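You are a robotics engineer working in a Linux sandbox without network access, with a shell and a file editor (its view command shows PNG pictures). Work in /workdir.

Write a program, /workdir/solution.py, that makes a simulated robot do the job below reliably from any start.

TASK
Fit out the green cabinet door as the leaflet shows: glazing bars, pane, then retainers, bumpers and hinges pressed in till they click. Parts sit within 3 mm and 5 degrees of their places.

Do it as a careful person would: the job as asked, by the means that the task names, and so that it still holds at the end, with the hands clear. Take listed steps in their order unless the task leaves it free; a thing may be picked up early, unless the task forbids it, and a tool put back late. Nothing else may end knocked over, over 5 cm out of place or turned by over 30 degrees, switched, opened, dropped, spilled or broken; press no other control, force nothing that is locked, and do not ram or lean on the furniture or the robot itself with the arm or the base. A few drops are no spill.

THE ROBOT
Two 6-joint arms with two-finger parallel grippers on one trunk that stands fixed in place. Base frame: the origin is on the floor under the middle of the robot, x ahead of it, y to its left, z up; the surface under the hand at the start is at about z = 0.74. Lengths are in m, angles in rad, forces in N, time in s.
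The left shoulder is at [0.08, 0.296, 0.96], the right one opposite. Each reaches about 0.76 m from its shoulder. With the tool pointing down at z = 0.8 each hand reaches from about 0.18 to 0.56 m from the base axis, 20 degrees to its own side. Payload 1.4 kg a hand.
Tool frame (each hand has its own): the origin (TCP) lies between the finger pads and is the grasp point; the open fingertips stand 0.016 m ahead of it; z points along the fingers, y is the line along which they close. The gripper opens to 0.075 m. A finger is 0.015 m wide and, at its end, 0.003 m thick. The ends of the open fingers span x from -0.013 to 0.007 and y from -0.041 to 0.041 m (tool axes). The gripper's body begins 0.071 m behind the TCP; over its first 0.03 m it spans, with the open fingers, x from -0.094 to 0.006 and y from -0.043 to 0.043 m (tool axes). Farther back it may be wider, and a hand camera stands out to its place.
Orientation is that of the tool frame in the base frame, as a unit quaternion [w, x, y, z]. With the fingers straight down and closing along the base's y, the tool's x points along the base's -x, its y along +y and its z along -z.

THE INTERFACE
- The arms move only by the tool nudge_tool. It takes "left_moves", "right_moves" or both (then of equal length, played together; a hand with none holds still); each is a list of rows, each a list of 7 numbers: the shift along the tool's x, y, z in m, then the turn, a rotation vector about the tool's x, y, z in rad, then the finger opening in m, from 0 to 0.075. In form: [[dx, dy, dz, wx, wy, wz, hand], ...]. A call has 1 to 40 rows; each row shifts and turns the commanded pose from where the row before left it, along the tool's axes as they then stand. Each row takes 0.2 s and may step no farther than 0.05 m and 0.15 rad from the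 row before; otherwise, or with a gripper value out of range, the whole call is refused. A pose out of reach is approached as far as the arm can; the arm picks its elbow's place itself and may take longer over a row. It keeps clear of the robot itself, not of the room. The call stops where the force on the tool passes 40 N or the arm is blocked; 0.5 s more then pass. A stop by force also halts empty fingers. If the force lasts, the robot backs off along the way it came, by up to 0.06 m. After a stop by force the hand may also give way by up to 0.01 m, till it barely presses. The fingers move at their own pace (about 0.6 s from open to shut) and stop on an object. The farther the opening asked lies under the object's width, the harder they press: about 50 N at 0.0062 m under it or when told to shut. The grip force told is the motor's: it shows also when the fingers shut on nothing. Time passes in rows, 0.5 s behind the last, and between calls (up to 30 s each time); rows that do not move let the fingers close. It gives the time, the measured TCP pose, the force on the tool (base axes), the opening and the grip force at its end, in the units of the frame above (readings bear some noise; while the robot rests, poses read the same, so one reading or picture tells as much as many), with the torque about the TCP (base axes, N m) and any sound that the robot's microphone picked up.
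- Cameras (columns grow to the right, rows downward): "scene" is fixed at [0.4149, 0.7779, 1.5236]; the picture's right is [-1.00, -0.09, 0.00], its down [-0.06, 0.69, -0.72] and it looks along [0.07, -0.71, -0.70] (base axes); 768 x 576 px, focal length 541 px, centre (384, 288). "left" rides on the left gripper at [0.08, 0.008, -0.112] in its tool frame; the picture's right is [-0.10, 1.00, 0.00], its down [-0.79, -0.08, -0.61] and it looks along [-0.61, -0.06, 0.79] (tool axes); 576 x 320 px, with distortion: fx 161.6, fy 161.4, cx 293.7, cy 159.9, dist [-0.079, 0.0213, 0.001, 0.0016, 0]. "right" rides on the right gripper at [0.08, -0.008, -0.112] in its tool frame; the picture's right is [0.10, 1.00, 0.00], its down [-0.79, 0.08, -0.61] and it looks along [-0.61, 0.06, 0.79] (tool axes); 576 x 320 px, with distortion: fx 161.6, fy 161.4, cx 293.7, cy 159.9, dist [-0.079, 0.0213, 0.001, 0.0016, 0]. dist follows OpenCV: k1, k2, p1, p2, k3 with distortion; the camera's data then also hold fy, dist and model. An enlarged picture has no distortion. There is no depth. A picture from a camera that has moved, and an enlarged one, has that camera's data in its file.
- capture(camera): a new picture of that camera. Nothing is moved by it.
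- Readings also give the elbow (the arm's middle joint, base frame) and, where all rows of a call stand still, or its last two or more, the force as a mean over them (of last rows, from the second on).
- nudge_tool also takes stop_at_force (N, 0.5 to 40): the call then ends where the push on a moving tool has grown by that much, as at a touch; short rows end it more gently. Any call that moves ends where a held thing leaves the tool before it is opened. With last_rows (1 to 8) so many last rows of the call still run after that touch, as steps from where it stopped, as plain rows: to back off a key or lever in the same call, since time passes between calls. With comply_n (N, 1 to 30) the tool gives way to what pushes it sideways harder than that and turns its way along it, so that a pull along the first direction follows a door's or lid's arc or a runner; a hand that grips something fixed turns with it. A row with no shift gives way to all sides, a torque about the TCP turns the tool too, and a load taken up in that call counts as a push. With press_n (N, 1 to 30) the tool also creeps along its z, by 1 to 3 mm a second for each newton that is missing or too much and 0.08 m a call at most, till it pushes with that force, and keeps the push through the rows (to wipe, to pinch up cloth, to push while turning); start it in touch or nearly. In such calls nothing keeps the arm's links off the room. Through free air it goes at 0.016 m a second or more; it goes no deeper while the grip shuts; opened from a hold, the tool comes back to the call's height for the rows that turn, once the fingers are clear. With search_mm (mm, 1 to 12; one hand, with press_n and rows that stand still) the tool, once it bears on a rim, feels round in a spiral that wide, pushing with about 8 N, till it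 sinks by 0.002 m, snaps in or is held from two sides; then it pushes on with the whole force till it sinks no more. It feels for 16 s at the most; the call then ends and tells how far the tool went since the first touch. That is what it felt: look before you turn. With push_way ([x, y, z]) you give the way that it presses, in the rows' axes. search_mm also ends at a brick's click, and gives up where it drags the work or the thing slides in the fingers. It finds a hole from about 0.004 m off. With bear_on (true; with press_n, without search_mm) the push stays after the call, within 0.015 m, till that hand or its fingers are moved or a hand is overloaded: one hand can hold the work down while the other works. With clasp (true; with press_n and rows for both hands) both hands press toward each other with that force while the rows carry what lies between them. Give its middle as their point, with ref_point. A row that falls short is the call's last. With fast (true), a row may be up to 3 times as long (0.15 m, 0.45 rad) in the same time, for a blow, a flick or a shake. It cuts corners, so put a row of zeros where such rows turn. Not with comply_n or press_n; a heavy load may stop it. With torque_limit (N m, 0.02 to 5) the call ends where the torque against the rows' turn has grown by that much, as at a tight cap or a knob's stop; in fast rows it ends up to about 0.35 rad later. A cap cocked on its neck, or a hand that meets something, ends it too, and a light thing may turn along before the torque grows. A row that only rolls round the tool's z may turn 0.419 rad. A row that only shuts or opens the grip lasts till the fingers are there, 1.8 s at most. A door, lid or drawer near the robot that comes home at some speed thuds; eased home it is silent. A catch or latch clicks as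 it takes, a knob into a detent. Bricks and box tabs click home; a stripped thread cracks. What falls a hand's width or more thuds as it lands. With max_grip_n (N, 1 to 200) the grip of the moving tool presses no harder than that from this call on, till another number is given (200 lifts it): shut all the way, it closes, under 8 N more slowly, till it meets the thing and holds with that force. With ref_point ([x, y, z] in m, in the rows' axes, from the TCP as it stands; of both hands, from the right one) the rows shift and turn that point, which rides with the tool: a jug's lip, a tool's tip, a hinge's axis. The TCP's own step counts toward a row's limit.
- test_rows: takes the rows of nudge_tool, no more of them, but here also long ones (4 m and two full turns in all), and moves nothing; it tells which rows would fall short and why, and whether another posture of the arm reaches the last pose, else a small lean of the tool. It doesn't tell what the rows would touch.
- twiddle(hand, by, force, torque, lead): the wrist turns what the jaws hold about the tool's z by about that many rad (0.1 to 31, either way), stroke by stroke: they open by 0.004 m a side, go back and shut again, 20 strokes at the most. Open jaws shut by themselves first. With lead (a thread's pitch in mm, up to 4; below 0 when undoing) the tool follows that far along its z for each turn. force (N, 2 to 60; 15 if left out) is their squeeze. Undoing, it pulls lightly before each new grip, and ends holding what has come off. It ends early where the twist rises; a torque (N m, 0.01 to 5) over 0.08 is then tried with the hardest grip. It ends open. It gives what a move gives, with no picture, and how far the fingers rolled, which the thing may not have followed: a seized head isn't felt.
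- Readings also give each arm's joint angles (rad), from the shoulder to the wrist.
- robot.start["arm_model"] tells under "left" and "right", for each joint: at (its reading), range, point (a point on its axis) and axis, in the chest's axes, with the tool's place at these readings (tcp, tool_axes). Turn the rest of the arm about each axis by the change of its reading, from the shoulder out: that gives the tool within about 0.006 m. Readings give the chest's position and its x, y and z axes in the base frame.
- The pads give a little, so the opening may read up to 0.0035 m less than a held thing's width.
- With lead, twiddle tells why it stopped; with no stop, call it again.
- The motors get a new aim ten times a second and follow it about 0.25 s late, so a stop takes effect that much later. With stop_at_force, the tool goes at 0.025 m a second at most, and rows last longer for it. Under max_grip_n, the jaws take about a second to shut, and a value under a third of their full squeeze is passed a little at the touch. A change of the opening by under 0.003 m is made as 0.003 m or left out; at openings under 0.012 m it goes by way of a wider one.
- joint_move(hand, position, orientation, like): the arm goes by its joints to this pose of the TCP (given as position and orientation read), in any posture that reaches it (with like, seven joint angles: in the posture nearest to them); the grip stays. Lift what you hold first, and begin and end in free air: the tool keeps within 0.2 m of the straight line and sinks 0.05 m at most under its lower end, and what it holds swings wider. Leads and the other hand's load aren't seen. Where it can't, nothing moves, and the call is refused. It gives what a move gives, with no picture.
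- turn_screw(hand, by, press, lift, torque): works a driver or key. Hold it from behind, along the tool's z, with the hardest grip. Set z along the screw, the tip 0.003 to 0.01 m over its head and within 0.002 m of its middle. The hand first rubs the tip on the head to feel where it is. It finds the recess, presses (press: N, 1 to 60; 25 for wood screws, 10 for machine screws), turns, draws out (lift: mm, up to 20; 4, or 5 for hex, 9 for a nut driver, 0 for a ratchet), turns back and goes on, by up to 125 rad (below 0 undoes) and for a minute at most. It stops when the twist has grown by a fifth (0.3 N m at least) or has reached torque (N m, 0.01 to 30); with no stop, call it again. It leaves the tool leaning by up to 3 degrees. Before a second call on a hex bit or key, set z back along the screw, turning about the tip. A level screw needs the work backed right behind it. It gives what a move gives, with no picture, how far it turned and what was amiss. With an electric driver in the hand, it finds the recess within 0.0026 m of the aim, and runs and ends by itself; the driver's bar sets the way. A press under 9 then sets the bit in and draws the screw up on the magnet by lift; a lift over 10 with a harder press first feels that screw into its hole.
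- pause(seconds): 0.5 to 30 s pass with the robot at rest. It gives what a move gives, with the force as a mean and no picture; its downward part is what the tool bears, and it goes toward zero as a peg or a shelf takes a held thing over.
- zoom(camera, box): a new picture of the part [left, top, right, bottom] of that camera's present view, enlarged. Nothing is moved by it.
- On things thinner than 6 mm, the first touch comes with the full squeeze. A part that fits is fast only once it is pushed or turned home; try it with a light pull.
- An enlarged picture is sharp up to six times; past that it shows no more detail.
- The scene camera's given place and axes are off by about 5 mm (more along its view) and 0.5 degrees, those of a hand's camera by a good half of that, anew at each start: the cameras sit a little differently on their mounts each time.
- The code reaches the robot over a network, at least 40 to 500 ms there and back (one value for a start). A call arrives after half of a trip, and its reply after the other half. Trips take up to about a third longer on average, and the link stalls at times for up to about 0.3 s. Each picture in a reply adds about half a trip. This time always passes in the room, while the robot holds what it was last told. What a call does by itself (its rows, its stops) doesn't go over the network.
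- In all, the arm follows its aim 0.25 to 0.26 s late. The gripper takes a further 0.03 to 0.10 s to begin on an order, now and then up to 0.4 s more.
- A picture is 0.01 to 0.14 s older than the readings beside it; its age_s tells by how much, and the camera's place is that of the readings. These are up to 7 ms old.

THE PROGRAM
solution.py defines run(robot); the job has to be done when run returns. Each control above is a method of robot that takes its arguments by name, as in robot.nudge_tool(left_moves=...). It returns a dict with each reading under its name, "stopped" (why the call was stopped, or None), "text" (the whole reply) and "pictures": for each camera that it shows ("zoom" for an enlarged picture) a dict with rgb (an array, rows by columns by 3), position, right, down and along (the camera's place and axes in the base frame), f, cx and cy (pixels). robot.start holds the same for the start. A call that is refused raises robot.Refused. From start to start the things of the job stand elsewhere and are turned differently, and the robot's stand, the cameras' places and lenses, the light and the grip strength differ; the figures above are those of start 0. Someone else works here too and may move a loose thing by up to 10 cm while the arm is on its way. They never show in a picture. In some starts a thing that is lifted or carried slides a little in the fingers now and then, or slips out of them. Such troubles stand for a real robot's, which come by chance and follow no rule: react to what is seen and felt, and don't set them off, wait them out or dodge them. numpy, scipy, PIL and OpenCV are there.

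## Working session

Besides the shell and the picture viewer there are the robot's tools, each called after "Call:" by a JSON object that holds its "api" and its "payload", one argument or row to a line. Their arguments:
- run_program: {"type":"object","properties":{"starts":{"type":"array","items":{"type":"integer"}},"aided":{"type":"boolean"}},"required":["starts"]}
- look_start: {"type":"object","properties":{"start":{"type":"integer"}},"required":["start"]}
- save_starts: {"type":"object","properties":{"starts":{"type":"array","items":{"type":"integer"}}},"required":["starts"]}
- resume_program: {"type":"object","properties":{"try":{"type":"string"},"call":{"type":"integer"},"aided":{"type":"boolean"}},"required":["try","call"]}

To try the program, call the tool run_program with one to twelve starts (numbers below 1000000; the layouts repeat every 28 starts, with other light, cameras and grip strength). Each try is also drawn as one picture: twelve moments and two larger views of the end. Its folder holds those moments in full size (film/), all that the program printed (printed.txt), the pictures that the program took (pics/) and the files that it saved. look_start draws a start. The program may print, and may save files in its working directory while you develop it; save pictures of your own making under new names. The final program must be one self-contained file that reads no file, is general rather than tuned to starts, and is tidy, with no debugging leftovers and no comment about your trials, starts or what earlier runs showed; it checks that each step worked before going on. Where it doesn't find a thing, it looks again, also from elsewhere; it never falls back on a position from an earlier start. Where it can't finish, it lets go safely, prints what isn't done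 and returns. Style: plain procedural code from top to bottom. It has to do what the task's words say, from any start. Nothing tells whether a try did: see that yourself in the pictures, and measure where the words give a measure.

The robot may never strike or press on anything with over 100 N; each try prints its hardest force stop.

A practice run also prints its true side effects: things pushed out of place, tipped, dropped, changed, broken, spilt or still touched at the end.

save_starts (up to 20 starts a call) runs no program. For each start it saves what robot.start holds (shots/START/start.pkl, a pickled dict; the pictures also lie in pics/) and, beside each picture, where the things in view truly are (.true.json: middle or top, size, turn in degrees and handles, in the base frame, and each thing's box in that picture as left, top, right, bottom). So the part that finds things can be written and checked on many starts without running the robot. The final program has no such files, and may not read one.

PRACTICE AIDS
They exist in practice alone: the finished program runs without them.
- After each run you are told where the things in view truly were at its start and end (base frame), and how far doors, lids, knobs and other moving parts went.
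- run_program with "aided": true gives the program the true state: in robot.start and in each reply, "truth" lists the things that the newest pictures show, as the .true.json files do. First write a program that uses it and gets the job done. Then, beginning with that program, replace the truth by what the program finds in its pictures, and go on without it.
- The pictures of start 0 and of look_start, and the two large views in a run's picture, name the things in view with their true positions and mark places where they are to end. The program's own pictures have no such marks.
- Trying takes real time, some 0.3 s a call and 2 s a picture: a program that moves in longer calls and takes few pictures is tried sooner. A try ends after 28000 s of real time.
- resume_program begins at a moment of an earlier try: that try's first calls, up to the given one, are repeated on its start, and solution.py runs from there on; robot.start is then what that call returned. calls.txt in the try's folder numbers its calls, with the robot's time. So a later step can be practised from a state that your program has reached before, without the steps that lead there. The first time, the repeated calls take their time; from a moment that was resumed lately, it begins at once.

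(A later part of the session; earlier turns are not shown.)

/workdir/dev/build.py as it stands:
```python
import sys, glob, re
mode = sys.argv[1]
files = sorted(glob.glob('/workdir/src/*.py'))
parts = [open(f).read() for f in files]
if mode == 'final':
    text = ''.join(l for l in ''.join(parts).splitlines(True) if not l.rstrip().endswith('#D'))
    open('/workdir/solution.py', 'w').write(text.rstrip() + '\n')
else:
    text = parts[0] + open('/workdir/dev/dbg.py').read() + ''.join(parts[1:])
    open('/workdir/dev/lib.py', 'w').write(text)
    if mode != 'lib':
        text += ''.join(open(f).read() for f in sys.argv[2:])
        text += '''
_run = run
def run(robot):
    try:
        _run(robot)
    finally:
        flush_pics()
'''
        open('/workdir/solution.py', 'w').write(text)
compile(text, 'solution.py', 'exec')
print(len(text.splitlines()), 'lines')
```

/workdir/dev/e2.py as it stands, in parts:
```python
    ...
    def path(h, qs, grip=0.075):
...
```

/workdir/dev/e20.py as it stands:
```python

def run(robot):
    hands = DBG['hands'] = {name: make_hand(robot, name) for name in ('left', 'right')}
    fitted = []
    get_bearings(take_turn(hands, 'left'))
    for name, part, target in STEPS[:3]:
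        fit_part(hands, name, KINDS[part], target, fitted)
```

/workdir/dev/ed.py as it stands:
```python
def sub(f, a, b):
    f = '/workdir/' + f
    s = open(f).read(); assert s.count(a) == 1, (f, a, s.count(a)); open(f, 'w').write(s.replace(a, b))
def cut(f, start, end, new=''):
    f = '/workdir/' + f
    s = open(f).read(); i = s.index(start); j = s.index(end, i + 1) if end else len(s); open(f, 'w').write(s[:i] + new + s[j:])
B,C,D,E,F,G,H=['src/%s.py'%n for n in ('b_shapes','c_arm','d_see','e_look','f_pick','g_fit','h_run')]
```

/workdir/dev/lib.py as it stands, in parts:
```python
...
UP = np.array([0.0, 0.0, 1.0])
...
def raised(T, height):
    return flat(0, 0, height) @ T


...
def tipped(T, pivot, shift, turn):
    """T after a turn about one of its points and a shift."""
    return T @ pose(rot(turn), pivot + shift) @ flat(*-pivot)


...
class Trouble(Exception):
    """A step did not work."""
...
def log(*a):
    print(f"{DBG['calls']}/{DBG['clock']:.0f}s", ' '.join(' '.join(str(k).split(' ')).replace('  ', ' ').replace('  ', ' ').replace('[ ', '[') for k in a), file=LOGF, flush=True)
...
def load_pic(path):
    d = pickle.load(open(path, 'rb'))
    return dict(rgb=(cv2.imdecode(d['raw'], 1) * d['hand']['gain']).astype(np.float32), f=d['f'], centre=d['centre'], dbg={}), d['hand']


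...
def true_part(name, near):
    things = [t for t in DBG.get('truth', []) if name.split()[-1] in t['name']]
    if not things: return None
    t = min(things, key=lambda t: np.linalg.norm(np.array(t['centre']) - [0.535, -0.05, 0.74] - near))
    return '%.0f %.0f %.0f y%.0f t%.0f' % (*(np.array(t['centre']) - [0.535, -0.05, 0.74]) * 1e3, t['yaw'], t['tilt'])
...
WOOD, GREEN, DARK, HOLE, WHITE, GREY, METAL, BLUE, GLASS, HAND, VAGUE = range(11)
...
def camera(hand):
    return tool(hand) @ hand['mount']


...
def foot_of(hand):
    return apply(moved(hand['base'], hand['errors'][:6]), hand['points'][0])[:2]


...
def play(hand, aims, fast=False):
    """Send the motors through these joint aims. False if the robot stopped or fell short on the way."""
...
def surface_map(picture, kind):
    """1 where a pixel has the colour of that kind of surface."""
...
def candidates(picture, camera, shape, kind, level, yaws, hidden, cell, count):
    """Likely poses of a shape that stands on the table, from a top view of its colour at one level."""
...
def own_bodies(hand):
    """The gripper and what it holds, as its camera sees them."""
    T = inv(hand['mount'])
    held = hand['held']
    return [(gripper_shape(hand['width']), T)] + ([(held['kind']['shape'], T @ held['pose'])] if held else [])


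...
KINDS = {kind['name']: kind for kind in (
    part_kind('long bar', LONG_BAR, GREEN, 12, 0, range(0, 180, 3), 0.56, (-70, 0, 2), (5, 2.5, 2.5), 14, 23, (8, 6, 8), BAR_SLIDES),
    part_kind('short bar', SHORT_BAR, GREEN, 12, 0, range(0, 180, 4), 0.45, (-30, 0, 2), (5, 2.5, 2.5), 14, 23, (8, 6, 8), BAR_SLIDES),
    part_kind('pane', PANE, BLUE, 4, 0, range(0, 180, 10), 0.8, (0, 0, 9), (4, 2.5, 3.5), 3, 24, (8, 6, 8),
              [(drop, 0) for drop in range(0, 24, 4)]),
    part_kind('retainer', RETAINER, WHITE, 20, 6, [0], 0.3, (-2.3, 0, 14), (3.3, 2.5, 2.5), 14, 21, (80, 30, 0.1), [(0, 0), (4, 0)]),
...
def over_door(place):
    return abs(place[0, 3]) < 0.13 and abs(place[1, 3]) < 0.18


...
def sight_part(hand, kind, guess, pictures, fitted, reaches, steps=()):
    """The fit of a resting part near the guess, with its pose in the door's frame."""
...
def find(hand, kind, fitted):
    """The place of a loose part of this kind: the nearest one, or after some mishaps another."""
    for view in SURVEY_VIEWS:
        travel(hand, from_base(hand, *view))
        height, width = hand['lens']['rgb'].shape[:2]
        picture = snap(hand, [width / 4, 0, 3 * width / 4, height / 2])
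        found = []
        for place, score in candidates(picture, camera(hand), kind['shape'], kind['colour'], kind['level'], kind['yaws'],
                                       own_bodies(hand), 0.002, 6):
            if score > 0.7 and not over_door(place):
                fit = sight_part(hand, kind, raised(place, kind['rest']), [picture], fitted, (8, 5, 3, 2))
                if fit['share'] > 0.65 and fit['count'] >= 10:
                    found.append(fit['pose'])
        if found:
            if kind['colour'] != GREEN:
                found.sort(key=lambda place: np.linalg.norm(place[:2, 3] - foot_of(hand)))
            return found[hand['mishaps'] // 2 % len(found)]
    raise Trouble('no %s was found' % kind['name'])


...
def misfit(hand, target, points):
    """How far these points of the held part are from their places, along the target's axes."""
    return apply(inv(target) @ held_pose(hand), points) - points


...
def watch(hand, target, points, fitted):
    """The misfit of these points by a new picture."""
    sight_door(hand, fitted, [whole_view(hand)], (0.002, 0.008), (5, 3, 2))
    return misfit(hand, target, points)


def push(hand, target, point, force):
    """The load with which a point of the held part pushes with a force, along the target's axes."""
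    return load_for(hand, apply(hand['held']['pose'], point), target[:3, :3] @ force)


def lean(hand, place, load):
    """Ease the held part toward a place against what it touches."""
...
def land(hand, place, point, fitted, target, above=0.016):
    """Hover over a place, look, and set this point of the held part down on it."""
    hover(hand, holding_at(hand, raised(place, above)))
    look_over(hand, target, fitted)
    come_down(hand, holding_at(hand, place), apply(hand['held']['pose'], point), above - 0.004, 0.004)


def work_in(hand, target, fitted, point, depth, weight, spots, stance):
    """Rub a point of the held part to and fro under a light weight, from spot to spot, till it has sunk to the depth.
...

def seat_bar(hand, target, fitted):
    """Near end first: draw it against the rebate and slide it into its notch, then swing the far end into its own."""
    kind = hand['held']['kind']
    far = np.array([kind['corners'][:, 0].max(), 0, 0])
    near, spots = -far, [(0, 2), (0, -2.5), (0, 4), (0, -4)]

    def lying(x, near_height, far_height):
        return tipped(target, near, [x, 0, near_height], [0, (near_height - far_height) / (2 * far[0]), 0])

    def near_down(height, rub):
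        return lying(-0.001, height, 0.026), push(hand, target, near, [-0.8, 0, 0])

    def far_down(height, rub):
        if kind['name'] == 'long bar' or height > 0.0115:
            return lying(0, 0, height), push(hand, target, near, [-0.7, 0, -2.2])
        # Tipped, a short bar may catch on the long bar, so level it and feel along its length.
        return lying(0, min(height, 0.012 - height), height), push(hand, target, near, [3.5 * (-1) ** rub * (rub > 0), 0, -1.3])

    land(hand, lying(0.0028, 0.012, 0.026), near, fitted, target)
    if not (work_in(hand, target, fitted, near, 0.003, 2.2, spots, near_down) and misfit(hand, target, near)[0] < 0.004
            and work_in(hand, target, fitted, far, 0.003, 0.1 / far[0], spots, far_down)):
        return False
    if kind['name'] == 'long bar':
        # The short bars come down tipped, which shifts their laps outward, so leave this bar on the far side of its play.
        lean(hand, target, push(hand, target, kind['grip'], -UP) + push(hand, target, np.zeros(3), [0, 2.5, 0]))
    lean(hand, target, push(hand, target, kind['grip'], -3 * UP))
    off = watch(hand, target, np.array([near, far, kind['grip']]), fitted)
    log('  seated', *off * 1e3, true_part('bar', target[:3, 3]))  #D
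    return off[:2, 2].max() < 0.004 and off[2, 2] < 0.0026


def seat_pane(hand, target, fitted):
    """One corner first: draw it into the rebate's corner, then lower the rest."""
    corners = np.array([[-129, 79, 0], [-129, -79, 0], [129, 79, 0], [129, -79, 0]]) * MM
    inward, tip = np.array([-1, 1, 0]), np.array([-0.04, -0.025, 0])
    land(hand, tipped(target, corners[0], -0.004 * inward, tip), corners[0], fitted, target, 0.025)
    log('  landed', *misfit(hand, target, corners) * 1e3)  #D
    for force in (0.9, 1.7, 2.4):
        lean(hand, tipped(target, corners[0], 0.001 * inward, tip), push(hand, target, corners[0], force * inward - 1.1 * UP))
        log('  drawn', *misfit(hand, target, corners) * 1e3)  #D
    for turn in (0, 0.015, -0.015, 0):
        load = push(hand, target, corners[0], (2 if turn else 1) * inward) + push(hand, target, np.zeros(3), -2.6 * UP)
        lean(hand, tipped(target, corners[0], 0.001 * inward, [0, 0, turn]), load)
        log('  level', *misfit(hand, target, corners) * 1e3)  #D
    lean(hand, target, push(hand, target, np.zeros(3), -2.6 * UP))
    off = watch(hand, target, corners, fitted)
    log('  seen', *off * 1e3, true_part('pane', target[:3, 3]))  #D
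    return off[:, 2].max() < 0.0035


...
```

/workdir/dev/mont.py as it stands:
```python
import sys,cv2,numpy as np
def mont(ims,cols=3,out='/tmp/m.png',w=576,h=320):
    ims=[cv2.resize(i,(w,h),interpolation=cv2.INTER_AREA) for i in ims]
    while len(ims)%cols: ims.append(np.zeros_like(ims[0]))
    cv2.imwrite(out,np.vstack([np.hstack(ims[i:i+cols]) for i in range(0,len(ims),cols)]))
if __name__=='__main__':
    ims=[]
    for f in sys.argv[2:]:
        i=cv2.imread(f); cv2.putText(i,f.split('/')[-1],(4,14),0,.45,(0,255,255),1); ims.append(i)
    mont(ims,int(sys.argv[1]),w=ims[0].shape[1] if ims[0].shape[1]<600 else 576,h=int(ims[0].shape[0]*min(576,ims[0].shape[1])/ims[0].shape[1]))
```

```bash
cd /workdir; awk -F/ '$1>=48 && $1<=80' runs/033_start59/log.txt | grep -v "door \|res " | cut -c1-150; awk -F/ '$1>=508 && $1<=530' runs/033_start59/log.txt | grep -v "door \|res " | cut -c1-150;  awk -F/ '$1>=238 && $1<=252' runs/033_start66/log.txt | grep -v "door \|res " | cut -c1-150
```

```text
58/91s TROUBLE no long bar was found ['-14 246 6 y-2 t0', '-19 203 6 y-90 t0', '-78 341 6 y-85 t0']
66/103s  part 1.0 490 [-12.6 247.1 -0.1] [5.8 -1. -0.1 -0.2 -0.5 19.4] 0.91
67/103s PICK left long bar [-12.6 247.1 -0.1] yaw -2 tilt 29
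72/112s  part 0.0 0 [-12.6 247.1 -0.1] [0. 0. 0. -0. -0. -0.] 0.0
72/112s TROUBLE the long bar is no longer where it was ['1 303 6 y-2 t0', '-19 203 6 y-90 t0', '-78 341 6 y-85 t0']
511/714s INSPECT bumper 1.0 0.98 109 [-0. -0.2 0. 0.1 -0. -0. ] -105 -156 23 y-153 t0
512/716s DONE bumper -105 -156 23 y-153 t0
512/716s CHECKPOINT done9 512
519/726s  part 0.0 0 [286.8 73.3 6. ] [2.6 3.1 0. -0. 0. 0. ] 0.0
521/729s TROUBLE no bumper was found ['-98 400 17 y-92 t0', '-105 -156 23 y-153 t0']
523/732s  part 0.97 33 [-99.8 399.6 5.9] [0.8 -0.6 -0.1 0. -0. 0. ] 0.91
524/732s PICK left bumper [-99.8 399.6 5.9] yaw 8 tilt 29
527/738s  part 1.0 100 [-101.7 401.  6.7] [-1.7 1.7 0.8 0.8 0.2 0. ] 0.98
529/739s  part 1.0 99 [-101.7 400.4 7.2] [-0.1 -0.6 0.5 0.5 0.4 0. ] 0.98
530/742s  grasp miss [-1.5 0.5 -0.3]
239/327s  part 1.0 318 [-71.3 -362. -0.3] [0.3 0.1 -0.2 -9.5 0.6 2.9] 0.99
241/329s  part 0.99 340 [-71.9 -362.6 -0.1] [-0.6 -0.6 0.2 -9.2 -0.3 -4.3] 0.99
242/332s  grasp miss [-1.2 -0.7 -1.5]
243/333s  width 0.0024 59.8 [8.5 0.8 22.7]
245/336s  !! stopped in row 5 (right hand): the held thing left the tool; the commanded pose is now the measured one []
245/336s TROUBLE a part slipped out of the right hand ['-82 -350 17 y-1 t0']
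252/346s  part 1.0 421 [-83.6 -353.9 0.1] [-0.7 -0.6 0.1 -0.9 2.1 -193.4] 0.99
```

```bash
cd /workdir; cat dev/raw.py; ls runs/033_start59/my | awk '$1>="0050" && $1<="0068"' | grep pkl | tr '\n' ' '; ls runs/033_start59/my | awk '$1>="0512" && $1<="0525"' | grep pkl | tr '\n' ' '; python3 dev/raw.py 3 0.8 33_59/52 33_59/54 33_59/66 33_59/514 33_59/516 33_59/523
```

```text
import sys
sys.path.insert(0, '/workdir/dev')
from lib import *
from mont import mont
# usage: raw.py COLS SCALE run/NNNN ...
cols, k = int(sys.argv[1]), float(sys.argv[2]); ims = []
for a in sys.argv[3:]:
    over = a.endswith('o'); r, n = a.rstrip('o').split('/')
    import glob
    r = glob.glob(f'/workdir/runs/{int(r.split("_")[0]):03d}_start{r.split("_")[1]}')[0]
    if over: im = cv2.resize(cv2.imread(f'{r}/my/{int(n):04d}.jpg'), (int(576 * k), int(320 * k)), interpolation=cv2.INTER_AREA)
    else: im = cv2.resize(np.clip(load_pic(f'{r}/my/{int(n):04d}.pkl')[0]['rgb'], 0, 255).astype(np.uint8)[..., ::-1], (int(576 * k), int(320 * k)), interpolation=cv2.INTER_CUBIC)
    cv2.putText(im, a, (4, 14), 0, .45, (0, 255, 255), 1); ims.append(im)
mont(ims, cols, w=int(576 * k), h=int(320 * k))
0050.pkl 0052.pkl 0054.pkl 0056.pkl 0058.pkl 0060.pkl 0062.pkl 0064.pkl 0066.pkl 0515.pkl 0517.pkl 0519.pkl 0521.pkl 0523.pkl Traceback (most recent call last):
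  File "/workdir/dev/raw.py", line 12, in <module>
    else: im = cv2.resize(np.clip(load_pic(f'{r}/my/{int(n):04d}.pkl')[0]['rgb'], 0, 255).astype(np.uint8)[..., ::-1], (int(576 * k), int(320 * k)), interpolation=cv2.INTER_CUBIC)
                                  ~~~~~~~~^^^^^^^^^^^^^^^^^^^^^^^^^^^^
  File "/workdir/dev/lib.py", line 129, in load_pic
    d = pickle.load(open(path, 'rb'))
                    ~~~~^^^^^^^^^^^^
FileNotFoundError: [Errno 2] No such file or directory: '/workdir/runs/033_start59/my/0514.pkl'
```

```bash
cd /workdir; python3 dev/raw.py 3 0.8 33_59/52 33_59/54 33_59/56 33_59/66 33_59/515 33_59/523
```

```text
(no output)
```

View /tmp/m.png

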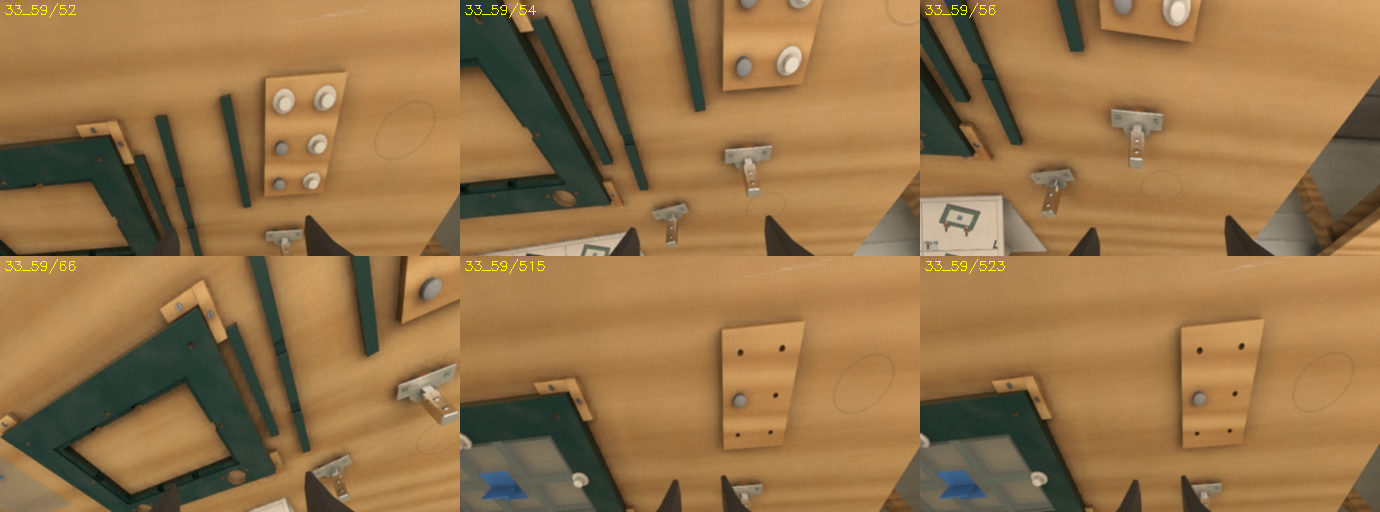

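```bash
cd /workdir; cat > dev/t21.py <<'E'
import sys; sys.path.insert(0,'/workdir/dev')
from lib import *
def go(path, name):
    pic, hand = load_pic(path); kind = KINDS[name]
    out=[]
    for place, score in candidates(pic, camera(hand), kind['shape'], kind['colour'], kind['level'], kind['yaws'], own_bodies(hand), 0.002, 6):
        fit = sight_part(hand, kind, raised(place, kind['rest']), [pic], [], (8, 5, 3, 2))
        out.append('%s s%.2f sh%.2f w%.2f n%d' % (place[:2,3]*1e3, score, fit['share'], fit['weakest'], fit['count']))
    print(path[-8:], name, ' | '.join(out))
    return pic
if __name__ == '__main__':
    ims=[]
    for n, name in ((52,'long bar'),(54,'long bar'),(60,'long bar'),(66,'long bar'),(515,'bumper'),(517,'bumper'),(523,'bumper')):
        pic=go('/workdir/runs/033_start59/my/%04d.pkl'%n, name)
        if n in (52,515): ims.append(np.hstack([np.clip(pic['rgb'],0,255).astype(np.uint8)[...,::-1], np.repeat((surface_map(pic,KINDS[name]['colour'])*255).astype(np.uint8)[...,None],3,2)]))
    cv2.imwrite('/tmp/m.png', np.vstack(ims))
E
OMP_NUM_THREADS=1 python3 dev/t21.py
```

```text
0052.pkl long bar [-17.4 247. ] s0.67 sh0.84 w0.76 n180 | [-41.4 249. ] s0.65 sh0.60 w0.13 n153 | [-67.4 249. ] s0.59 sh0.53 w0.07 n148 | [  6.6 245. ] s0.58 sh0.71 w0.07 n136 | [ 32.6 245. ] s0.52 sh0.69 w0.08 n113 | [-91.4 251. ] s0.52 sh0.41 w0.10 n133
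0054.pkl long bar [  7.  247.8] s0.64 sh0.73 w0.01 n261 | [-19.  247.8] s0.63 sh0.90 w0.54 n301 | [ 31.  245.8] s0.61 sh0.73 w0.10 n264 | [-43.  249.8] s0.56 sh0.74 w0.17 n221 | [ 57.  245.8] s0.54 sh0.67 w0.15 n223 | [ 31.  205.8] s0.52 sh0.65 w0.15 n236
0060.pkl long bar [-26.6 247.1] s0.67 sh0.76 w0.05 n173 | [-52.6 247.1] s0.61 sh0.55 w0.07 n154 | [ -2.6 245.1] s0.61 sh0.85 w0.84 n185 | [-76.6 249.1] s0.56 sh0.45 w0.03 n141 | [ 23.4 245.1] s0.54 sh0.70 w0.07 n124 | [-100.6  251.1] s0.49 sh0.40 w0.10 n136
0066.pkl long bar [ -6.8 245.8] s0.71 sh1.00 w0.91 n490 | [-30.8 247.8] s0.67 sh0.98 w0.01 n448 | [ 19.2 245.8] s0.64 sh0.86 w0.01 n428 | [-56.8 247.8] s0.59 sh0.98 w0.01 n418 | [ 43.2 243.8] s0.58 sh0.83 w0.00 n364 | [  5.2 169.8] s0.55 sh0.00 w0.00 n0
0515.pkl bumper [-99.8 399.9] s0.62 sh0.92 w0.82 n35 | [-13.8 119.9] s0.60 sh0.00 w0.00 n0 | [-79.8  17.9] s0.54 sh0.00 w0.00 n0 | [ 28.2 -30.1] s0.53 sh0.00 w0.00 n0 | [-77.8  65.9] s0.53 sh0.00 w0.00 n0 | [ -9.8 -60.1] s0.52 sh0.00 w0.00 n0
0517.pkl bumper [-73.5 129.1] s0.68 sh0.26 w0.07 n7 | [248.5 125.1] s0.65 sh0.00 w0.00 n0 | [226.5 695.1] s0.63 sh0.22 w0.10 n7 | [234.5  95.1] s0.62 sh0.20 w0.04 n6 | [-13.5 127.1] s0.55 sh0.00 w0.00 n0 | [ 66.5 131.1] s0.52 sh0.00 w0.00 n0
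0523.pkl bumper [-100.6  400.1] s0.71 sh0.97 w0.91 n33 | [-16.6 122.1] s0.58 sh0.00 w0.00 n0 | [-80.6  18.1] s0.55 sh0.00 w0.00 n0 | [-76.6  66.1] s0.54 sh0.00 w0.00 n0 | [ 29.4 -29.9] s0.53 sh0.00 w0.00 n0 | [-78.6 122.1] s0.51 sh0.44 w0.07 n8
```

View /tmp/m.png

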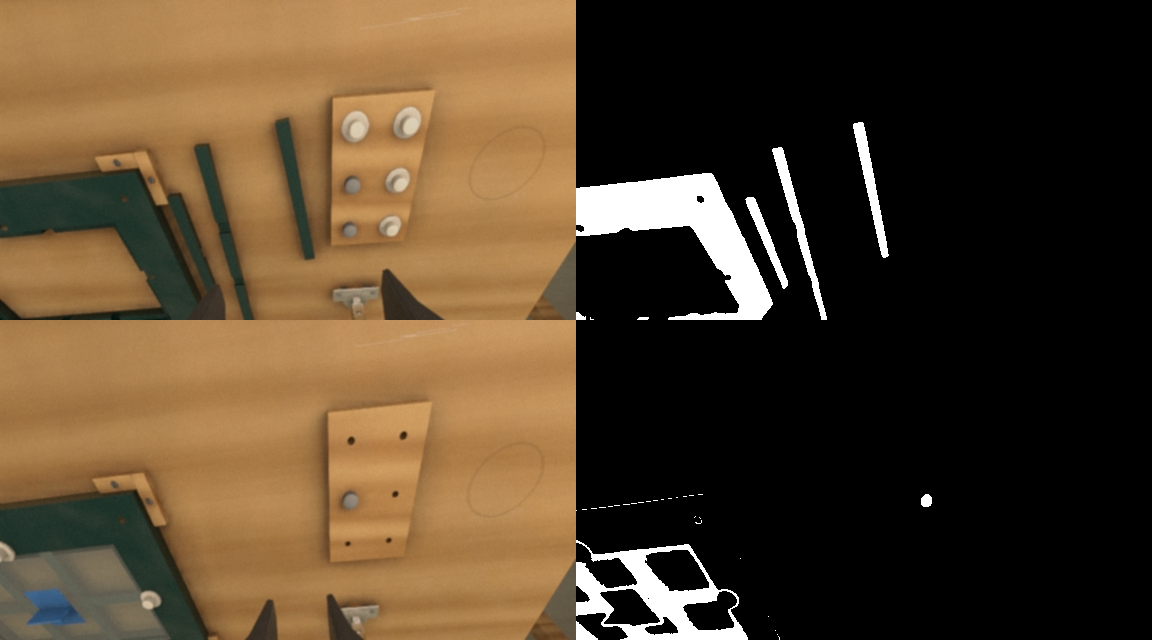

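```bash
cd /workdir; cat > dev/t22.py <<'E'
import sys,re,glob; sys.path.insert(0,'/workdir/dev')
from lib import *
from multiprocessing import Pool
def jobs():
    for d in sorted(glob.glob('/workdir/runs/03[013]_*')):
        picks=[]
        for l in open(d+'/log.txt'):
            if 'PICK' in l:
                n=int(l.split('/')[0]); name=' '.join(l.split('PICK')[1].split('[')[0].split()[1:]); p=np.array(re.findall(r'\[([^\]]*)\]',l)[0].split(),float)
                picks.append((n,name,p))
        last=0
        for n,name,p in picks:
            if p[2]<15:
                for k in range(max(n-9,last),n):
                    f=d+'/my/%04d.pkl'%k
                    if os.path.exists(f): yield f,name,[q for m,nm,q in picks if nm==name and m>=n]
            last=n
def go(j):
    f,name,true=j; pic,hand=load_pic(f); kind=KINDS[name]
    if camera(hand)[2,3]<0.27 or abs(pic['f']/hand['lens']['f']-2)>0.25: return []
    out=[]
    for place, score in candidates(pic, camera(hand), kind['shape'], kind['colour'], kind['level'], kind['yaws'], own_bodies(hand), 0.002, 6):
        if score>0.45 and not over_door(place):
            fit = sight_part(hand, kind, raised(place, kind['rest']), [pic], [], (8, 5, 3, 2))
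            err=min(np.linalg.norm(fit['pose'][:2,3]*1e3-q[:2]) for q in true)
            out.append((f[15:],name,err,score,fit['share'],fit['weakest'],fit['count'],fit['pose'][:2,3]*1e3))
    return out
if __name__=='__main__':
    with Pool(os.cpu_count()) as p: R=sum(p.map(go,list(jobs()),4),[])
    pickle.dump(R,open('/tmp/t22.pkl','wb'))
E
nproc; time OMP_NUM_THREADS=1 python3 dev/t22.py; cat > /tmp/a.py <<'E'
import pickle,numpy as np
np.set_printoptions(precision=2,suppress=True,linewidth=200)
R=pickle.load(open('/tmp/t22.pkl','rb'))
for name in ('long bar','short bar','pane','retainer','bumper','hinge'):
    T=np.array([r[3:7] for r in R if r[1]==name and r[2]<12]); F=[r for r in R if r[1]==name and r[2]>=12]
    print(name,len(T),len(F)); print(np.percentile(T,[0,2,10,50],axis=0).T.ravel())
    for r in sorted(F,key=lambda r:-r[5])[:6]: print('   F',r[0],'err %.0f s%.2f sh%.2f w%.2f n%d'%r[2:7],r[7].round())
E
python3 /tmp/a.py
```

```text
2
long bar 65 285
[  0.46   0.49   0.54   0.71   0.76   0.81   0.85   0.98   0.05   0.1    0.27   0.82 104.   131.04 177.   257.  ]
   F 33_start67/my/0526.pkl err 21 s0.85 sh0.99 w0.87 n333 [-116.  256.]
   F 33_start59/my/0078.pkl err 134 s0.53 sh0.85 w0.59 n258 [-70. 203.]
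   F 31_start34/my/0053.pkl err 50 s0.61 sh0.64 w0.59 n185 [-96. 237.]
   F 31_start43/my/0052.pkl err 240 s0.48 sh0.65 w0.58 n91 [-163.  307.]
   F 33_start67/my/0258.pkl err 21 s0.64 sh0.84 w0.52 n218 [-73. 259.]
   F 31_start31/my/0057.pkl err 70 s0.57 sh0.83 w0.52 n252 [-71. 206.]
short bar 107 71
[  0.62   0.65   0.68   0.77   0.81   0.83   0.95   0.99   0.4    0.55   0.73   0.85  57.    61.24  69.   144.  ]
   F 31_start37/my/0118.pkl err 24 s0.65 sh0.81 w0.34 n206 [-60. 291.]
   F 33_start63/my/0185.pkl err 27 s0.68 sh0.76 w0.31 n160 [-57. 274.]
   F 33_start65/my/0177.pkl err 50 s0.53 sh0.75 w0.31 n164 [-86. 289.]
   F 33_start67/my/0634.pkl err 24 s0.72 sh0.78 w0.28 n151 [-14. 220.]
   F 33_start59/my/0137.pkl err 27 s0.66 sh0.76 w0.24 n153 [-48. 204.]
   F 33_start65/my/0177.pkl err 27 s0.63 sh0.79 w0.23 n204 [-62. 292.]
pane 41 0
[  0.45   0.46   0.58   0.8    0.07   0.12   0.99   1.     0.06   0.08   0.98   0.99  16.    28.8  218.   331.  ]
retainer 330 90
[ 0.68  0.69  0.73  0.85  0.97  1.    1.    1.    0.88  0.93  0.94  0.95 32.   34.   37.   41.  ]
   F 31_start41/my/0269.pkl err 154 s0.46 sh1.00 w0.83 n15 [ 77. 356.]
   F 33_start60/my/0425.pkl err 185 s0.48 sh0.95 w0.81 n20 [ 73. 338.]
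   F 31_start41/my/0352.pkl err 154 s0.56 sh1.00 w0.78 n12 [ 76. 355.]
   F 31_start43/my/0303.pkl err 69 s0.69 sh0.83 w0.68 n19 [ 57. 430.]
   F 33_start60/my/0349.pkl err 184 s0.48 sh0.87 w0.62 n13 [ 73. 340.]
   F 31_start43/my/0267.pkl err 68 s0.65 sh0.76 w0.61 n16 [ 57. 432.]
bumper 111 80
[ 0.57  0.59  0.65  0.79  0.88  0.9   0.93  0.97  0.75  0.77  0.84  0.91 23.   25.2  29.   35.  ]
   F 31_start36/my/0488.pkl err 318 s0.62 sh0.66 w0.52 n21 [177. 689.]
   F 31_start37/my/0502.pkl err 413 s0.63 sh0.58 w0.47 n19 [187.  44.]
   F 31_start31/my/0446.pkl err 375 s0.62 sh0.58 w0.41 n18 [189. 694.]
   F 31_start36/my/0439.pkl err 318 s0.64 sh0.56 w0.37 n19 [177. 690.]
   F 31_start36/my/0486.pkl err 285 s0.64 sh0.75 w0.35 n12 [-32. 690.]
   F 30_start12/my/0509.pkl err 305 s0.65 sh0.52 w0.34 n17 [183. 692.]
hinge 99 353
[ 0.45  0.52  0.67  0.91  0.    0.    0.89  1.    0.    0.    0.73  0.89  0.    0.   17.   24.  ]
   F 33_start66/my/0611.pkl err 121 s0.56 sh0.78 w0.65 n21 [249. 175.]
   F 33_start60/my/0648.pkl err 295 s0.52 sh0.72 w0.63 n28 [ 93. 729.]
   F 31_start31/my/0597.pkl err 454 s0.47 sh0.81 w0.60 n35 [103. 729.]
   F 30_start1/my/0600.pkl err 395 s0.46 sh0.67 w0.57 n16 [ 71. 711.]
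   F 30_start19/my/0504.pkl err 344 s0.65 sh0.64 w0.57 n18 [222. 712.]
   F 33_start67/my/0977.pkl err 293 s0.53 sh0.85 w0.56 n11 [117. 709.]
real	2m27.051s
user	4m43.760s
sys	0m3.217s
```

```bash
cd /workdir/dev; cat > /tmp/p.py <<'E'
from ed import *
cut(G, "def seat_bar(", "def seat_pane(", '''def seat_bar(hand, target, fitted):
    """Near end first: slide it into its notch and draw it against the rebate, then swing the far end into its own."""
    kind = hand['held']['kind']
    far, middle = np.array([kind['corners'][:, 0].max(), 0, 0]), np.zeros(3)
    near, spots, on_top = -far, [(0, 2), (0, -2.5), (0, 4), (0, -4)], kind['name'] == 'short bar'

    def lying(x, near_height, far_height):
        return tipped(target, near, [x, 0, near_height], [0, (near_height - far_height) / (2 * far[0]), 0])

    def near_down(height, rub):
        return lying(-0.001, height, 0.026), push(hand, target, near, [-0.8, 0, 0])

    def far_down(height, rub):
        if on_top and height < 0.0115:
            return lying(0, 0.012 - height, height), push(hand, target, near, [3 * (-1) ** rub * (rub > 0), 0, -1.3])
        return lying(0, 0, height), push(hand, target, near, [-0.7, 0, -2.2])

    land(hand, lying(0.0028, 0.012, 0.026), near, fitted, target)
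    if not work_in(hand, target, fitted, near, 0.003, 2.2, spots, near_down):
        return False
    for draw in (2, 3.5, 5):
        if misfit(hand, target, near)[0] > 0.0018:
            lean(hand, lying(0, 0, 0.026), push(hand, target, near, [-draw, 0, -1]))
            watch(hand, target, near, fitted)
            log('  draw', misfit(hand, target, near) * 1e3)  #D
    if misfit(hand, target, near)[0] > 0.004:
        return False
    if not work_in(hand, target, fitted, far, 0.0085 if on_top else 0.003, 0.1 / far[0], spots, far_down):
        return False
    if on_top:
        # The bar now lies level on the long one: shake it in its play till their laps meet.
        for x, y in ((0, 0), (3, 3), (-3, -3), (3, -3), (-3, 3), (4.5, 4.5), (-4.5, -4.5), (4.5, -4.5), (-4.5, 4.5)):
            if misfit(hand, target, middle)[2] > 0.003:
                lean(hand, raised(target, 0.002), push(hand, target, middle, [x, y, -2.2]))
                watch(hand, target, middle, fitted)
                log('  shake', x, y, *misfit(hand, target, np.array([near, far])) * 1e3, true_part('bar', target[:3, 3]))  #D
    else:
        # The short bars come down tipped, which shifts their laps outward, so leave this bar on the far side of its play.
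        lean(hand, target, push(hand, target, kind['grip'], -UP) + push(hand, target, middle, [0, 2.5, 0]))
    lean(hand, target, push(hand, target, kind['grip'], -3 * UP))
    off = watch(hand, target, np.array([near, far, kind['grip']]), fitted)
    log('  seated', *off * 1e3, true_part('bar', target[:3, 3]))  #D
    return off[:2, 2].max() < 0.004 and off[2, 2] < 0.0026


''')
cut(F, "            if score > 0.7 and not over_door(place):", "    raise Trouble('no %s was found'", '''            if score > 0.5 and not over_door(place):
                fit = sight_part(hand, kind, raised(place, kind['rest']), [picture], fitted, (8, 5, 3, 2))
                if (score > 0.7 or score + fit['weakest'] > 1.38) and fit['share'] > 0.65 and fit['count'] >= 10:
                    found.append(fit)
        if kind['colour'] == GREEN:
            found.sort(key=lambda fit: -fit['weakest'])
        else:
            found.sort(key=lambda fit: np.linalg.norm(fit['pose'][:2, 3] - foot_of(hand)))
        if found:
            return found[hand['mishaps'] // 2 % len(found)]['pose']
''')
sub(F, '''"""The place of a loose part of this kind: the nearest one, or after some mishaps another."""''', '''"""The place of a loose part of this kind: the clearest bar or the nearest fitting, or after some mishaps another."""''')
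E
PYTHONPATH=. python3 /tmp/p.py; cd ..; python3 dev/build.py dev dev/e20.py
```

```text
1474 lines
```

Call:
{"api": "run_program", "payload": {
  "starts": [67,60,62,64,59,68,69,70],
  "aided": true
}}

```text
start 67: the program crashed; ended at 166 s after 102 calls; force stops 0; side effects: none; picture: runs/034_start67/film.png
truly, at the start (base frame, m): long glazing bar middle [0.409, 0.208, 0.746], turned 2.0 degrees; short glazing bar middle [0.546, 0.169, 0.746], turned -88.0 degrees; short glazing bar middle [0.474, 0.291, 0.746], turned -101.0 degrees; clear pane middle [0.496, -0.365, 0.757], turned 14.0 degrees; glass retainer middle [0.414, 0.412, 0.758], turned -89.0 degrees; glass retainer middle [0.466, 0.413, 0.758], turned -89.0 degrees; glass retainer middle [0.518, 0.413, 0.758], turned -89.0 degrees; glass retainer middle [0.415, 0.364, 0.758], turned -89.0 degrees; stem bumper middle [0.467, 0.365, 0.757], turned -89.0 degrees; stem bumper middle [0.518, 0.365, 0.757], turned -89.0 degrees; cup hinge middle [0.653, 0.265, 0.78], turned -96.0 degrees; cup hinge middle [0.662, 0.363, 0.78], turned -123.0 degrees; green door frame middle [0.535, -0.05, 0.751], turned -90.0 degrees; fittings block middle [0.466, 0.389, 0.748], turned -89.0 degrees
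truly, at the end (base frame, m): long glazing bar middle [0.328, 0.258, 0.746], turned 3.0 degrees; short glazing bar middle [0.546, 0.169, 0.746], turned -88.0 degrees; short glazing bar middle [0.474, 0.291, 0.746], turned -101.0 degrees; clear pane middle [0.496, -0.365, 0.757], turned 14.0 degrees; glass retainer middle [0.414, 0.412, 0.758], turned -89.0 degrees; glass retainer middle [0.466, 0.413, 0.758], turned -89.0 degrees; glass retainer middle [0.518, 0.413, 0.758], turned -89.0 degrees; stem bumper middle [0.467, 0.365, 0.757], turned -89.0 degrees; stem bumper middle [0.518, 0.365, 0.757], turned -89.0 degrees; cup hinge middle [0.653, 0.265, 0.78], turned -96.0 degrees; cup hinge middle [0.662, 0.363, 0.78], turned -123.0 degrees; green door frame middle [0.535, -0.05, 0.751], turned -90.0 degrees; fittings block middle [0.466, 0.389, 0.748], turned -89.0 degrees
Trying again: the long bar is no longer where it was.
Trying again: no long bar was found.
Trying again: the long bar is out of reach.
Trying again: no long bar was found.
Trying again: no long bar was found.
Trying again: no long bar was found.
Trying again: no long bar was found.
Trying again: no long bar was found.
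Trying again: no long bar was found.
Trying again: no long bar was found.
Traceback (most recent call last):
  File "solution.py", line 1472, in run
    _run(robot)
    ~~~~^^^^^^^
  File "solution.py", line 1467, in run
    fit_part(hands, name, KINDS[part], target, fitted)
    ~~~~~~~~^^^^^^^^^^^^^^^^^^^^^^^^^^^^^^^^^^^^^^^^^^
  File "solution.py", line 1430, in fit_part
    raise Trouble('the %s could not be fitted' % kind['name'])
<run_path>.Trouble: the long bar could not be fitted

start 60: the program ran to its end; ended at 297 s after 217 calls; force stops 0; side effects: none; picture: runs/034_start60/film.png
truly, at the start (base frame, m): long glazing bar middle [0.538, 0.188, 0.746], turned 1.0 degrees; short glazing bar middle [0.502, 0.253, 0.746], turned -86.0 degrees; short glazing bar middle [0.483, 0.318, 0.746], turned -92.0 degrees; clear pane middle [0.459, -0.384, 0.757], turned 7.0 degrees; glass retainer middle [0.38, 0.435, 0.758], turned -99.0 degrees; glass retainer middle [0.432, 0.427, 0.758], turned -99.0 degrees; glass retainer middle [0.483, 0.419, 0.758], turned -99.0 degrees; glass retainer middle [0.373, 0.388, 0.758], turned -99.0 degrees; stem bumper middle [0.424, 0.38, 0.757], turned -99.0 degrees; stem bumper middle [0.475, 0.371, 0.757], turned -99.0 degrees; cup hinge middle [0.626, 0.266, 0.78], turned -77.0 degrees; cup hinge middle [0.672, 0.382, 0.78], turned -102.0 degrees; fittings block middle [0.428, 0.403, 0.748], turned -99.0 degrees; green door frame middle [0.535, -0.05, 0.751], turned -90.0 degrees
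truly, at the end (base frame, m): long glazing bar middle [0.534, -0.049, 0.751], turned -90.0 degrees; short glazing bar middle [0.534, -0.091, 0.751], turned -90.0 degrees; short glazing bar middle [0.534, -0.008, 0.751], turned -90.0 degrees; clear pane middle [0.459, -0.384, 0.757], turned 7.0 degrees; glass retainer middle [0.38, 0.435, 0.758], turned -99.0 degrees; glass retainer middle [0.432, 0.427, 0.758], turned -99.0 degrees; glass retainer middle [0.483, 0.419, 0.758], turned -99.0 degrees; glass retainer middle [0.373, 0.388, 0.758], turned -99.0 degrees; stem bumper middle [0.424, 0.38, 0.757], turned -99.0 degrees; stem bumper middle [0.475, 0.371, 0.757], turned -99.0 degrees; cup hinge middle [0.626, 0.266, 0.78], turned -77.0 degrees; cup hinge middle [0.672, 0.382, 0.78], turned -102.0 degrees; green door frame middle [0.534, -0.049, 0.751], turned -90.0 degrees; leaflet middle [0.802, -0.13, 0.873], turned -91.0 degrees; fittings block middle [0.428, 0.403, 0.748], turned -99.0 degrees

start 62: the program ran to its end; ended at 274 s after 203 calls; force stops 0; side effects: none; picture: runs/034_start62/film.png
truly, at the start (base frame, m): long glazing bar middle [0.491, 0.185, 0.746], turned 0.0 degrees; short glazing bar middle [0.485, 0.25, 0.746], turned -94.0 degrees; short glazing bar middle [0.501, 0.3, 0.746], turned -86.0 degrees; clear pane middle [0.536, -0.375, 0.757], turned -15.0 degrees; glass retainer middle [0.401, 0.411, 0.758], turned -80.0 degrees; glass retainer middle [0.452, 0.42, 0.758], turned -80.0 degrees; glass retainer middle [0.503, 0.429, 0.758], turned -80.0 degrees; glass retainer middle [0.41, 0.363, 0.758], turned -80.0 degrees; stem bumper middle [0.461, 0.373, 0.757], turned -80.0 degrees; stem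 bumper middle [0.512, 0.382, 0.757], turned -80.0 degrees; cup hinge middle [0.7, 0.268, 0.78], turned -76.0 degrees; cup hinge middle [0.657, 0.357, 0.78], turned -106.0 degrees; green door frame middle [0.535, -0.05, 0.751], turned -90.0 degrees; fittings block middle [0.457, 0.396, 0.748], turned -80.0 degrees
truly, at the end (base frame, m): long glazing bar middle [0.535, -0.049, 0.751], turned -90.0 degrees; short glazing bar middle [0.535, -0.009, 0.751], turned -90.0 degrees; short glazing bar middle [0.535, -0.091, 0.751], turned -90.0 degrees; clear pane middle [0.536, -0.375, 0.757], turned -15.0 degrees; glass retainer middle [0.401, 0.411, 0.758], turned -80.0 degrees; glass retainer middle [0.452, 0.42, 0.758], turned -80.0 degrees; glass retainer middle [0.503, 0.429, 0.758], turned -80.0 degrees; glass retainer middle [0.41, 0.363, 0.758], turned -80.0 degrees; stem bumper middle [0.461, 0.373, 0.757], turned -80.0 degrees; stem bumper middle [0.512, 0.382, 0.757], turned -80.0 degrees; cup hinge middle [0.7, 0.268, 0.78], turned -76.0 degrees; cup hinge middle [0.657, 0.357, 0.78], turned -106.0 degrees; green door frame middle [0.534, -0.049, 0.751], turned -90.0 degrees; leaflet middle [0.83, -0.037, 0.873], turned -95.0 degrees; fittings block middle [0.457, 0.396, 0.748], turned -80.0 degrees

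start 64: the program ran to its end; ended at 264 s after 196 calls; force stops 0; side effects: none; picture: runs/034_start64/film.png
truly, at the start (base frame, m): long glazing bar middle [0.538, 0.179, 0.746], turned 1.0 degrees; short glazing bar middle [0.498, 0.254, 0.746], turned -86.0 degrees; short glazing bar middle [0.482, 0.306, 0.746], turned -93.0 degrees; clear pane middle [0.536, -0.371, 0.757], turned -12.0 degrees; glass retainer middle [0.459, 0.408, 0.758], turned -90.0 degrees; glass retainer middle [0.511, 0.408, 0.758], turned -90.0 degrees; glass retainer middle [0.563, 0.408, 0.758], turned -90.0 degrees; glass retainer middle [0.459, 0.36, 0.758], turned -90.0 degrees; stem bumper middle [0.511, 0.36, 0.757], turned -90.0 degrees; stem bumper middle [0.563, 0.36, 0.757], turned -90.0 degrees; cup hinge middle [0.669, 0.266, 0.78], turned -112.0 degrees; cup hinge middle [0.626, 0.366, 0.78], turned -101.0 degrees; fittings block middle [0.511, 0.384, 0.748], turned -90.0 degrees; green door frame middle [0.535, -0.05, 0.751], turned -90.0 degrees
truly, at the end (base frame, m): long glazing bar middle [0.535, -0.049, 0.751], turned -90.0 degrees; short glazing bar middle [0.535, -0.008, 0.751], turned -90.0 degrees; short glazing bar middle [0.535, -0.091, 0.751], turned -90.0 degrees; clear pane middle [0.536, -0.371, 0.757], turned -12.0 degrees; glass retainer middle [0.459, 0.408, 0.758], turned -90.0 degrees; glass retainer middle [0.511, 0.408, 0.758], turned -90.0 degrees; glass retainer middle [0.563, 0.408, 0.758], turned -90.0 degrees; glass retainer middle [0.459, 0.36, 0.758], turned -90.0 degrees; stem bumper middle [0.511, 0.36, 0.757], turned -90.0 degrees; stem bumper middle [0.563, 0.36, 0.757], turned -90.0 degrees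; cup hinge middle [0.669, 0.266, 0.78], turned -112.0 degrees; cup hinge middle [0.626, 0.366, 0.78], turned -101.0 degrees; green door frame middle [0.535, -0.049, 0.751], turned -90.0 degrees; leaflet middle [0.879, -0.09, 0.873], turned -81.0 degrees; fittings block middle [0.511, 0.384, 0.748], turned -90.0 degrees

start 59: the program ran to its end; ended at 324 s after 256 calls; force stops 0; side effects: none; picture: runs/034_start59/film.png
truly, at the start (base frame, m): long glazing bar middle [0.521, 0.196, 0.746], turned -2.0 degrees; short glazing bar middle [0.516, 0.153, 0.746], turned -90.0 degrees; short glazing bar middle [0.457, 0.291, 0.746], turned -85.0 degrees; clear pane middle [0.436, -0.38, 0.757], turned -5.0 degrees; glass retainer middle [0.39, 0.4, 0.758], turned -92.0 degrees; glass retainer middle [0.442, 0.398, 0.758], turned -92.0 degrees; glass retainer middle [0.494, 0.396, 0.758], turned -92.0 degrees; glass retainer middle [0.388, 0.352, 0.758], turned -92.0 degrees; stem bumper middle [0.44, 0.35, 0.757], turned -92.0 degrees; stem bumper middle [0.492, 0.348, 0.757], turned -92.0 degrees; cup hinge middle [0.711, 0.227, 0.78], turned -79.0 degrees; cup hinge middle [0.61, 0.361, 0.78], turned -91.0 degrees; fittings block middle [0.441, 0.374, 0.748], turned -92.0 degrees; green door frame middle [0.535, -0.05, 0.751], turned -90.0 degrees
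truly, at the end (base frame, m): long glazing bar middle [0.534, -0.049, 0.751], turned -90.0 degrees; short glazing bar middle [0.534, -0.091, 0.751], turned -90.0 degrees; short glazing bar middle [0.535, -0.009, 0.751], turned -90.0 degrees; clear pane middle [0.436, -0.38, 0.757], turned -5.0 degrees; glass retainer middle [0.39, 0.4, 0.758], turned -92.0 degrees; glass retainer middle [0.442, 0.398, 0.758], turned -92.0 degrees; glass retainer middle [0.494, 0.396, 0.758], turned -92.0 degrees; glass retainer middle [0.388, 0.352, 0.758], turned -92.0 degrees; stem bumper middle [0.44, 0.35, 0.757], turned -92.0 degrees; stem bumper middle [0.492, 0.348, 0.757], turned -92.0 degrees; cup hinge middle [0.711, 0.227, 0.78], turned -79.0 degrees; cup hinge middle [0.61, 0.361, 0.78], turned -91.0 degrees; green door frame middle [0.534, -0.049, 0.751], turned -90.0 degrees; leaflet middle [0.875, -0.08, 0.873], turned -84.0 degrees; fittings block middle [0.441, 0.374, 0.748], turned -92.0 degrees

start 68: the program ran to its end; ended at 303 s after 200 calls; force stops 0; side effects: none; picture: runs/034_start68/film.png
truly, at the start (base frame, m): long glazing bar middle [0.52, 0.194, 0.746], turned 4.0 degrees; short glazing bar middle [0.51, 0.247, 0.746], turned -82.0 degrees; short glazing bar middle [0.497, 0.317, 0.746], turned -107.0 degrees; clear pane middle [0.43, -0.381, 0.757], turned 22.0 degrees; glass retainer middle [0.451, 0.433, 0.758], turned -90.0 degrees; glass retainer middle [0.503, 0.433, 0.758], turned -90.0 degrees; glass retainer middle [0.555, 0.433, 0.758], turned -90.0 degrees; glass retainer middle [0.451, 0.385, 0.758], turned -90.0 degrees; stem bumper middle [0.503, 0.385, 0.757], turned -90.0 degrees; stem bumper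 middle [0.555, 0.385, 0.757], turned -90.0 degrees; cup hinge middle [0.702, 0.256, 0.78], turned -106.0 degrees; cup hinge middle [0.674, 0.364, 0.78], turned -85.0 degrees; fittings block middle [0.503, 0.409, 0.748], turned -90.0 degrees; green door frame middle [0.535, -0.05, 0.751], turned -90.0 degrees
truly, at the end (base frame, m): long glazing bar middle [0.534, -0.049, 0.751], turned -90.0 degrees; short glazing bar middle [0.534, -0.008, 0.751], turned -90.0 degrees; short glazing bar middle [0.535, -0.09, 0.751], turned -90.0 degrees; clear pane middle [0.43, -0.381, 0.757], turned 22.0 degrees; glass retainer middle [0.451, 0.433, 0.758], turned -90.0 degrees; glass retainer middle [0.503, 0.433, 0.758], turned -90.0 degrees; glass retainer middle [0.555, 0.433, 0.758], turned -90.0 degrees; glass retainer middle [0.451, 0.385, 0.758], turned -90.0 degrees; stem bumper middle [0.503, 0.385, 0.757], turned -90.0 degrees; stem bumper middle [0.555, 0.385, 0.757], turned -90.0 degrees; cup hinge middle [0.702, 0.256, 0.78], turned -106.0 degrees; cup hinge middle [0.674, 0.364, 0.78], turned -85.0 degrees; green door frame middle [0.535, -0.049, 0.751], turned -90.0 degrees; leaflet middle [0.863, -0.103, 0.873], turned -101.0 degrees; fittings block middle [0.503, 0.409, 0.748], turned -90.0 degrees

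start 69: the program ran to its end; ended at 261 s after 193 calls; force stops 0; side effects: none; picture: runs/034_start69/film.png
truly, at the start (base frame, m): long glazing bar middle [0.564, 0.176, 0.746], turned 3.0 degrees; short glazing bar middle [0.381, 0.236, 0.746], turned -81.0 degrees; short glazing bar middle [0.502, 0.288, 0.746], turned -85.0 degrees; clear pane middle [0.504, -0.356, 0.757], turned 5.0 degrees; glass retainer middle [0.394, 0.434, 0.758], turned -112.0 degrees; glass retainer middle [0.442, 0.415, 0.758], turned -112.0 degrees; glass retainer middle [0.49, 0.396, 0.758], turned -112.0 degrees; glass retainer middle [0.376, 0.389, 0.758], turned -112.0 degrees; stem bumper middle [0.424, 0.37, 0.757], turned -112.0 degrees; stem bumper middle [0.473, 0.351, 0.757], turned -112.0 degrees; cup hinge middle [0.745, 0.23, 0.78], turned -113.0 degrees; cup hinge middle [0.632, 0.32, 0.78], turned -110.0 degrees; fittings block middle [0.433, 0.392, 0.748], turned -112.0 degrees; green door frame middle [0.535, -0.05, 0.751], turned -90.0 degrees
truly, at the end (base frame, m): long glazing bar middle [0.535, -0.049, 0.751], turned -90.0 degrees; short glazing bar middle [0.535, -0.008, 0.751], turned -90.0 degrees; short glazing bar middle [0.535, -0.09, 0.751], turned -90.0 degrees; clear pane middle [0.504, -0.356, 0.757], turned 5.0 degrees; glass retainer middle [0.394, 0.434, 0.758], turned -112.0 degrees; glass retainer middle [0.442, 0.415, 0.758], turned -112.0 degrees; glass retainer middle [0.49, 0.396, 0.758], turned -112.0 degrees; glass retainer middle [0.376, 0.389, 0.758], turned -112.0 degrees; stem bumper middle [0.424, 0.37, 0.757], turned -112.0 degrees; stem bumper middle [0.473, 0.351, 0.757], turned -112.0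 degrees; cup hinge middle [0.745, 0.23, 0.78], turned -113.0 degrees; cup hinge middle [0.632, 0.32, 0.78], turned -110.0 degrees; green door frame middle [0.534, -0.049, 0.751], turned -90.0 degrees; leaflet middle [0.847, -0.15, 0.873], turned -107.0 degrees; fittings block middle [0.433, 0.392, 0.748], turned -112.0 degrees

start 70: the program ran to its end; ended at 267 s after 198 calls; force stops 0; side effects: none; picture: runs/034_start70/film.png
truly, at the start (base frame, m): long glazing bar middle [0.471, 0.196, 0.746], turned 2.0 degrees; short glazing bar middle [0.554, 0.238, 0.746], turned -93.0 degrees; short glazing bar middle [0.476, 0.288, 0.746], turned -96.0 degrees; clear pane middle [0.645, -0.394, 0.757], turned -29.0 degrees; glass retainer middle [0.458, 0.429, 0.758], turned -106.0 degrees; glass retainer middle [0.508, 0.415, 0.758], turned -106.0 degrees; glass retainer middle [0.558, 0.401, 0.758], turned -106.0 degrees; glass retainer middle [0.445, 0.383, 0.758], turned -106.0 degrees; stem bumper middle [0.495, 0.369, 0.757], turned -106.0 degrees; stem bumper middle [0.545, 0.355, 0.757], turned -106.0 degrees; cup hinge middle [0.691, 0.283, 0.78], turned -93.0 degrees; cup hinge middle [0.647, 0.398, 0.78], turned -71.0 degrees; green door frame middle [0.535, -0.05, 0.751], turned -90.0 degrees; fittings block middle [0.501, 0.392, 0.748], turned -106.0 degrees
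truly, at the end (base frame, m): long glazing bar middle [0.534, -0.049, 0.751], turned -90.0 degrees; short glazing bar middle [0.534, -0.008, 0.751], turned -90.0 degrees; short glazing bar middle [0.534, -0.09, 0.751], turned -90.0 degrees; clear pane middle [0.645, -0.394, 0.757], turned -29.0 degrees; glass retainer middle [0.458, 0.429, 0.758], turned -106.0 degrees; glass retainer middle [0.508, 0.415, 0.758], turned -106.0 degrees; glass retainer middle [0.558, 0.401, 0.758], turned -106.0 degrees; glass retainer middle [0.445, 0.383, 0.758], turned -106.0 degrees; stem bumper middle [0.495, 0.369, 0.757], turned -106.0 degrees; stem bumper middle [0.545, 0.355, 0.757], turned -106.0 degrees; cup hinge middle [0.691, 0.283, 0.78], turned -93.0 degrees; cup hinge middle [0.647, 0.398, 0.78], turned -71.0 degrees; green door frame middle [0.534, -0.049, 0.751], turned -90.0 degrees; leaflet middle [0.834, -0.018, 0.873], turned -75.0 degrees; fittings block middle [0.501, 0.392, 0.748], turned -106.0 degrees
```

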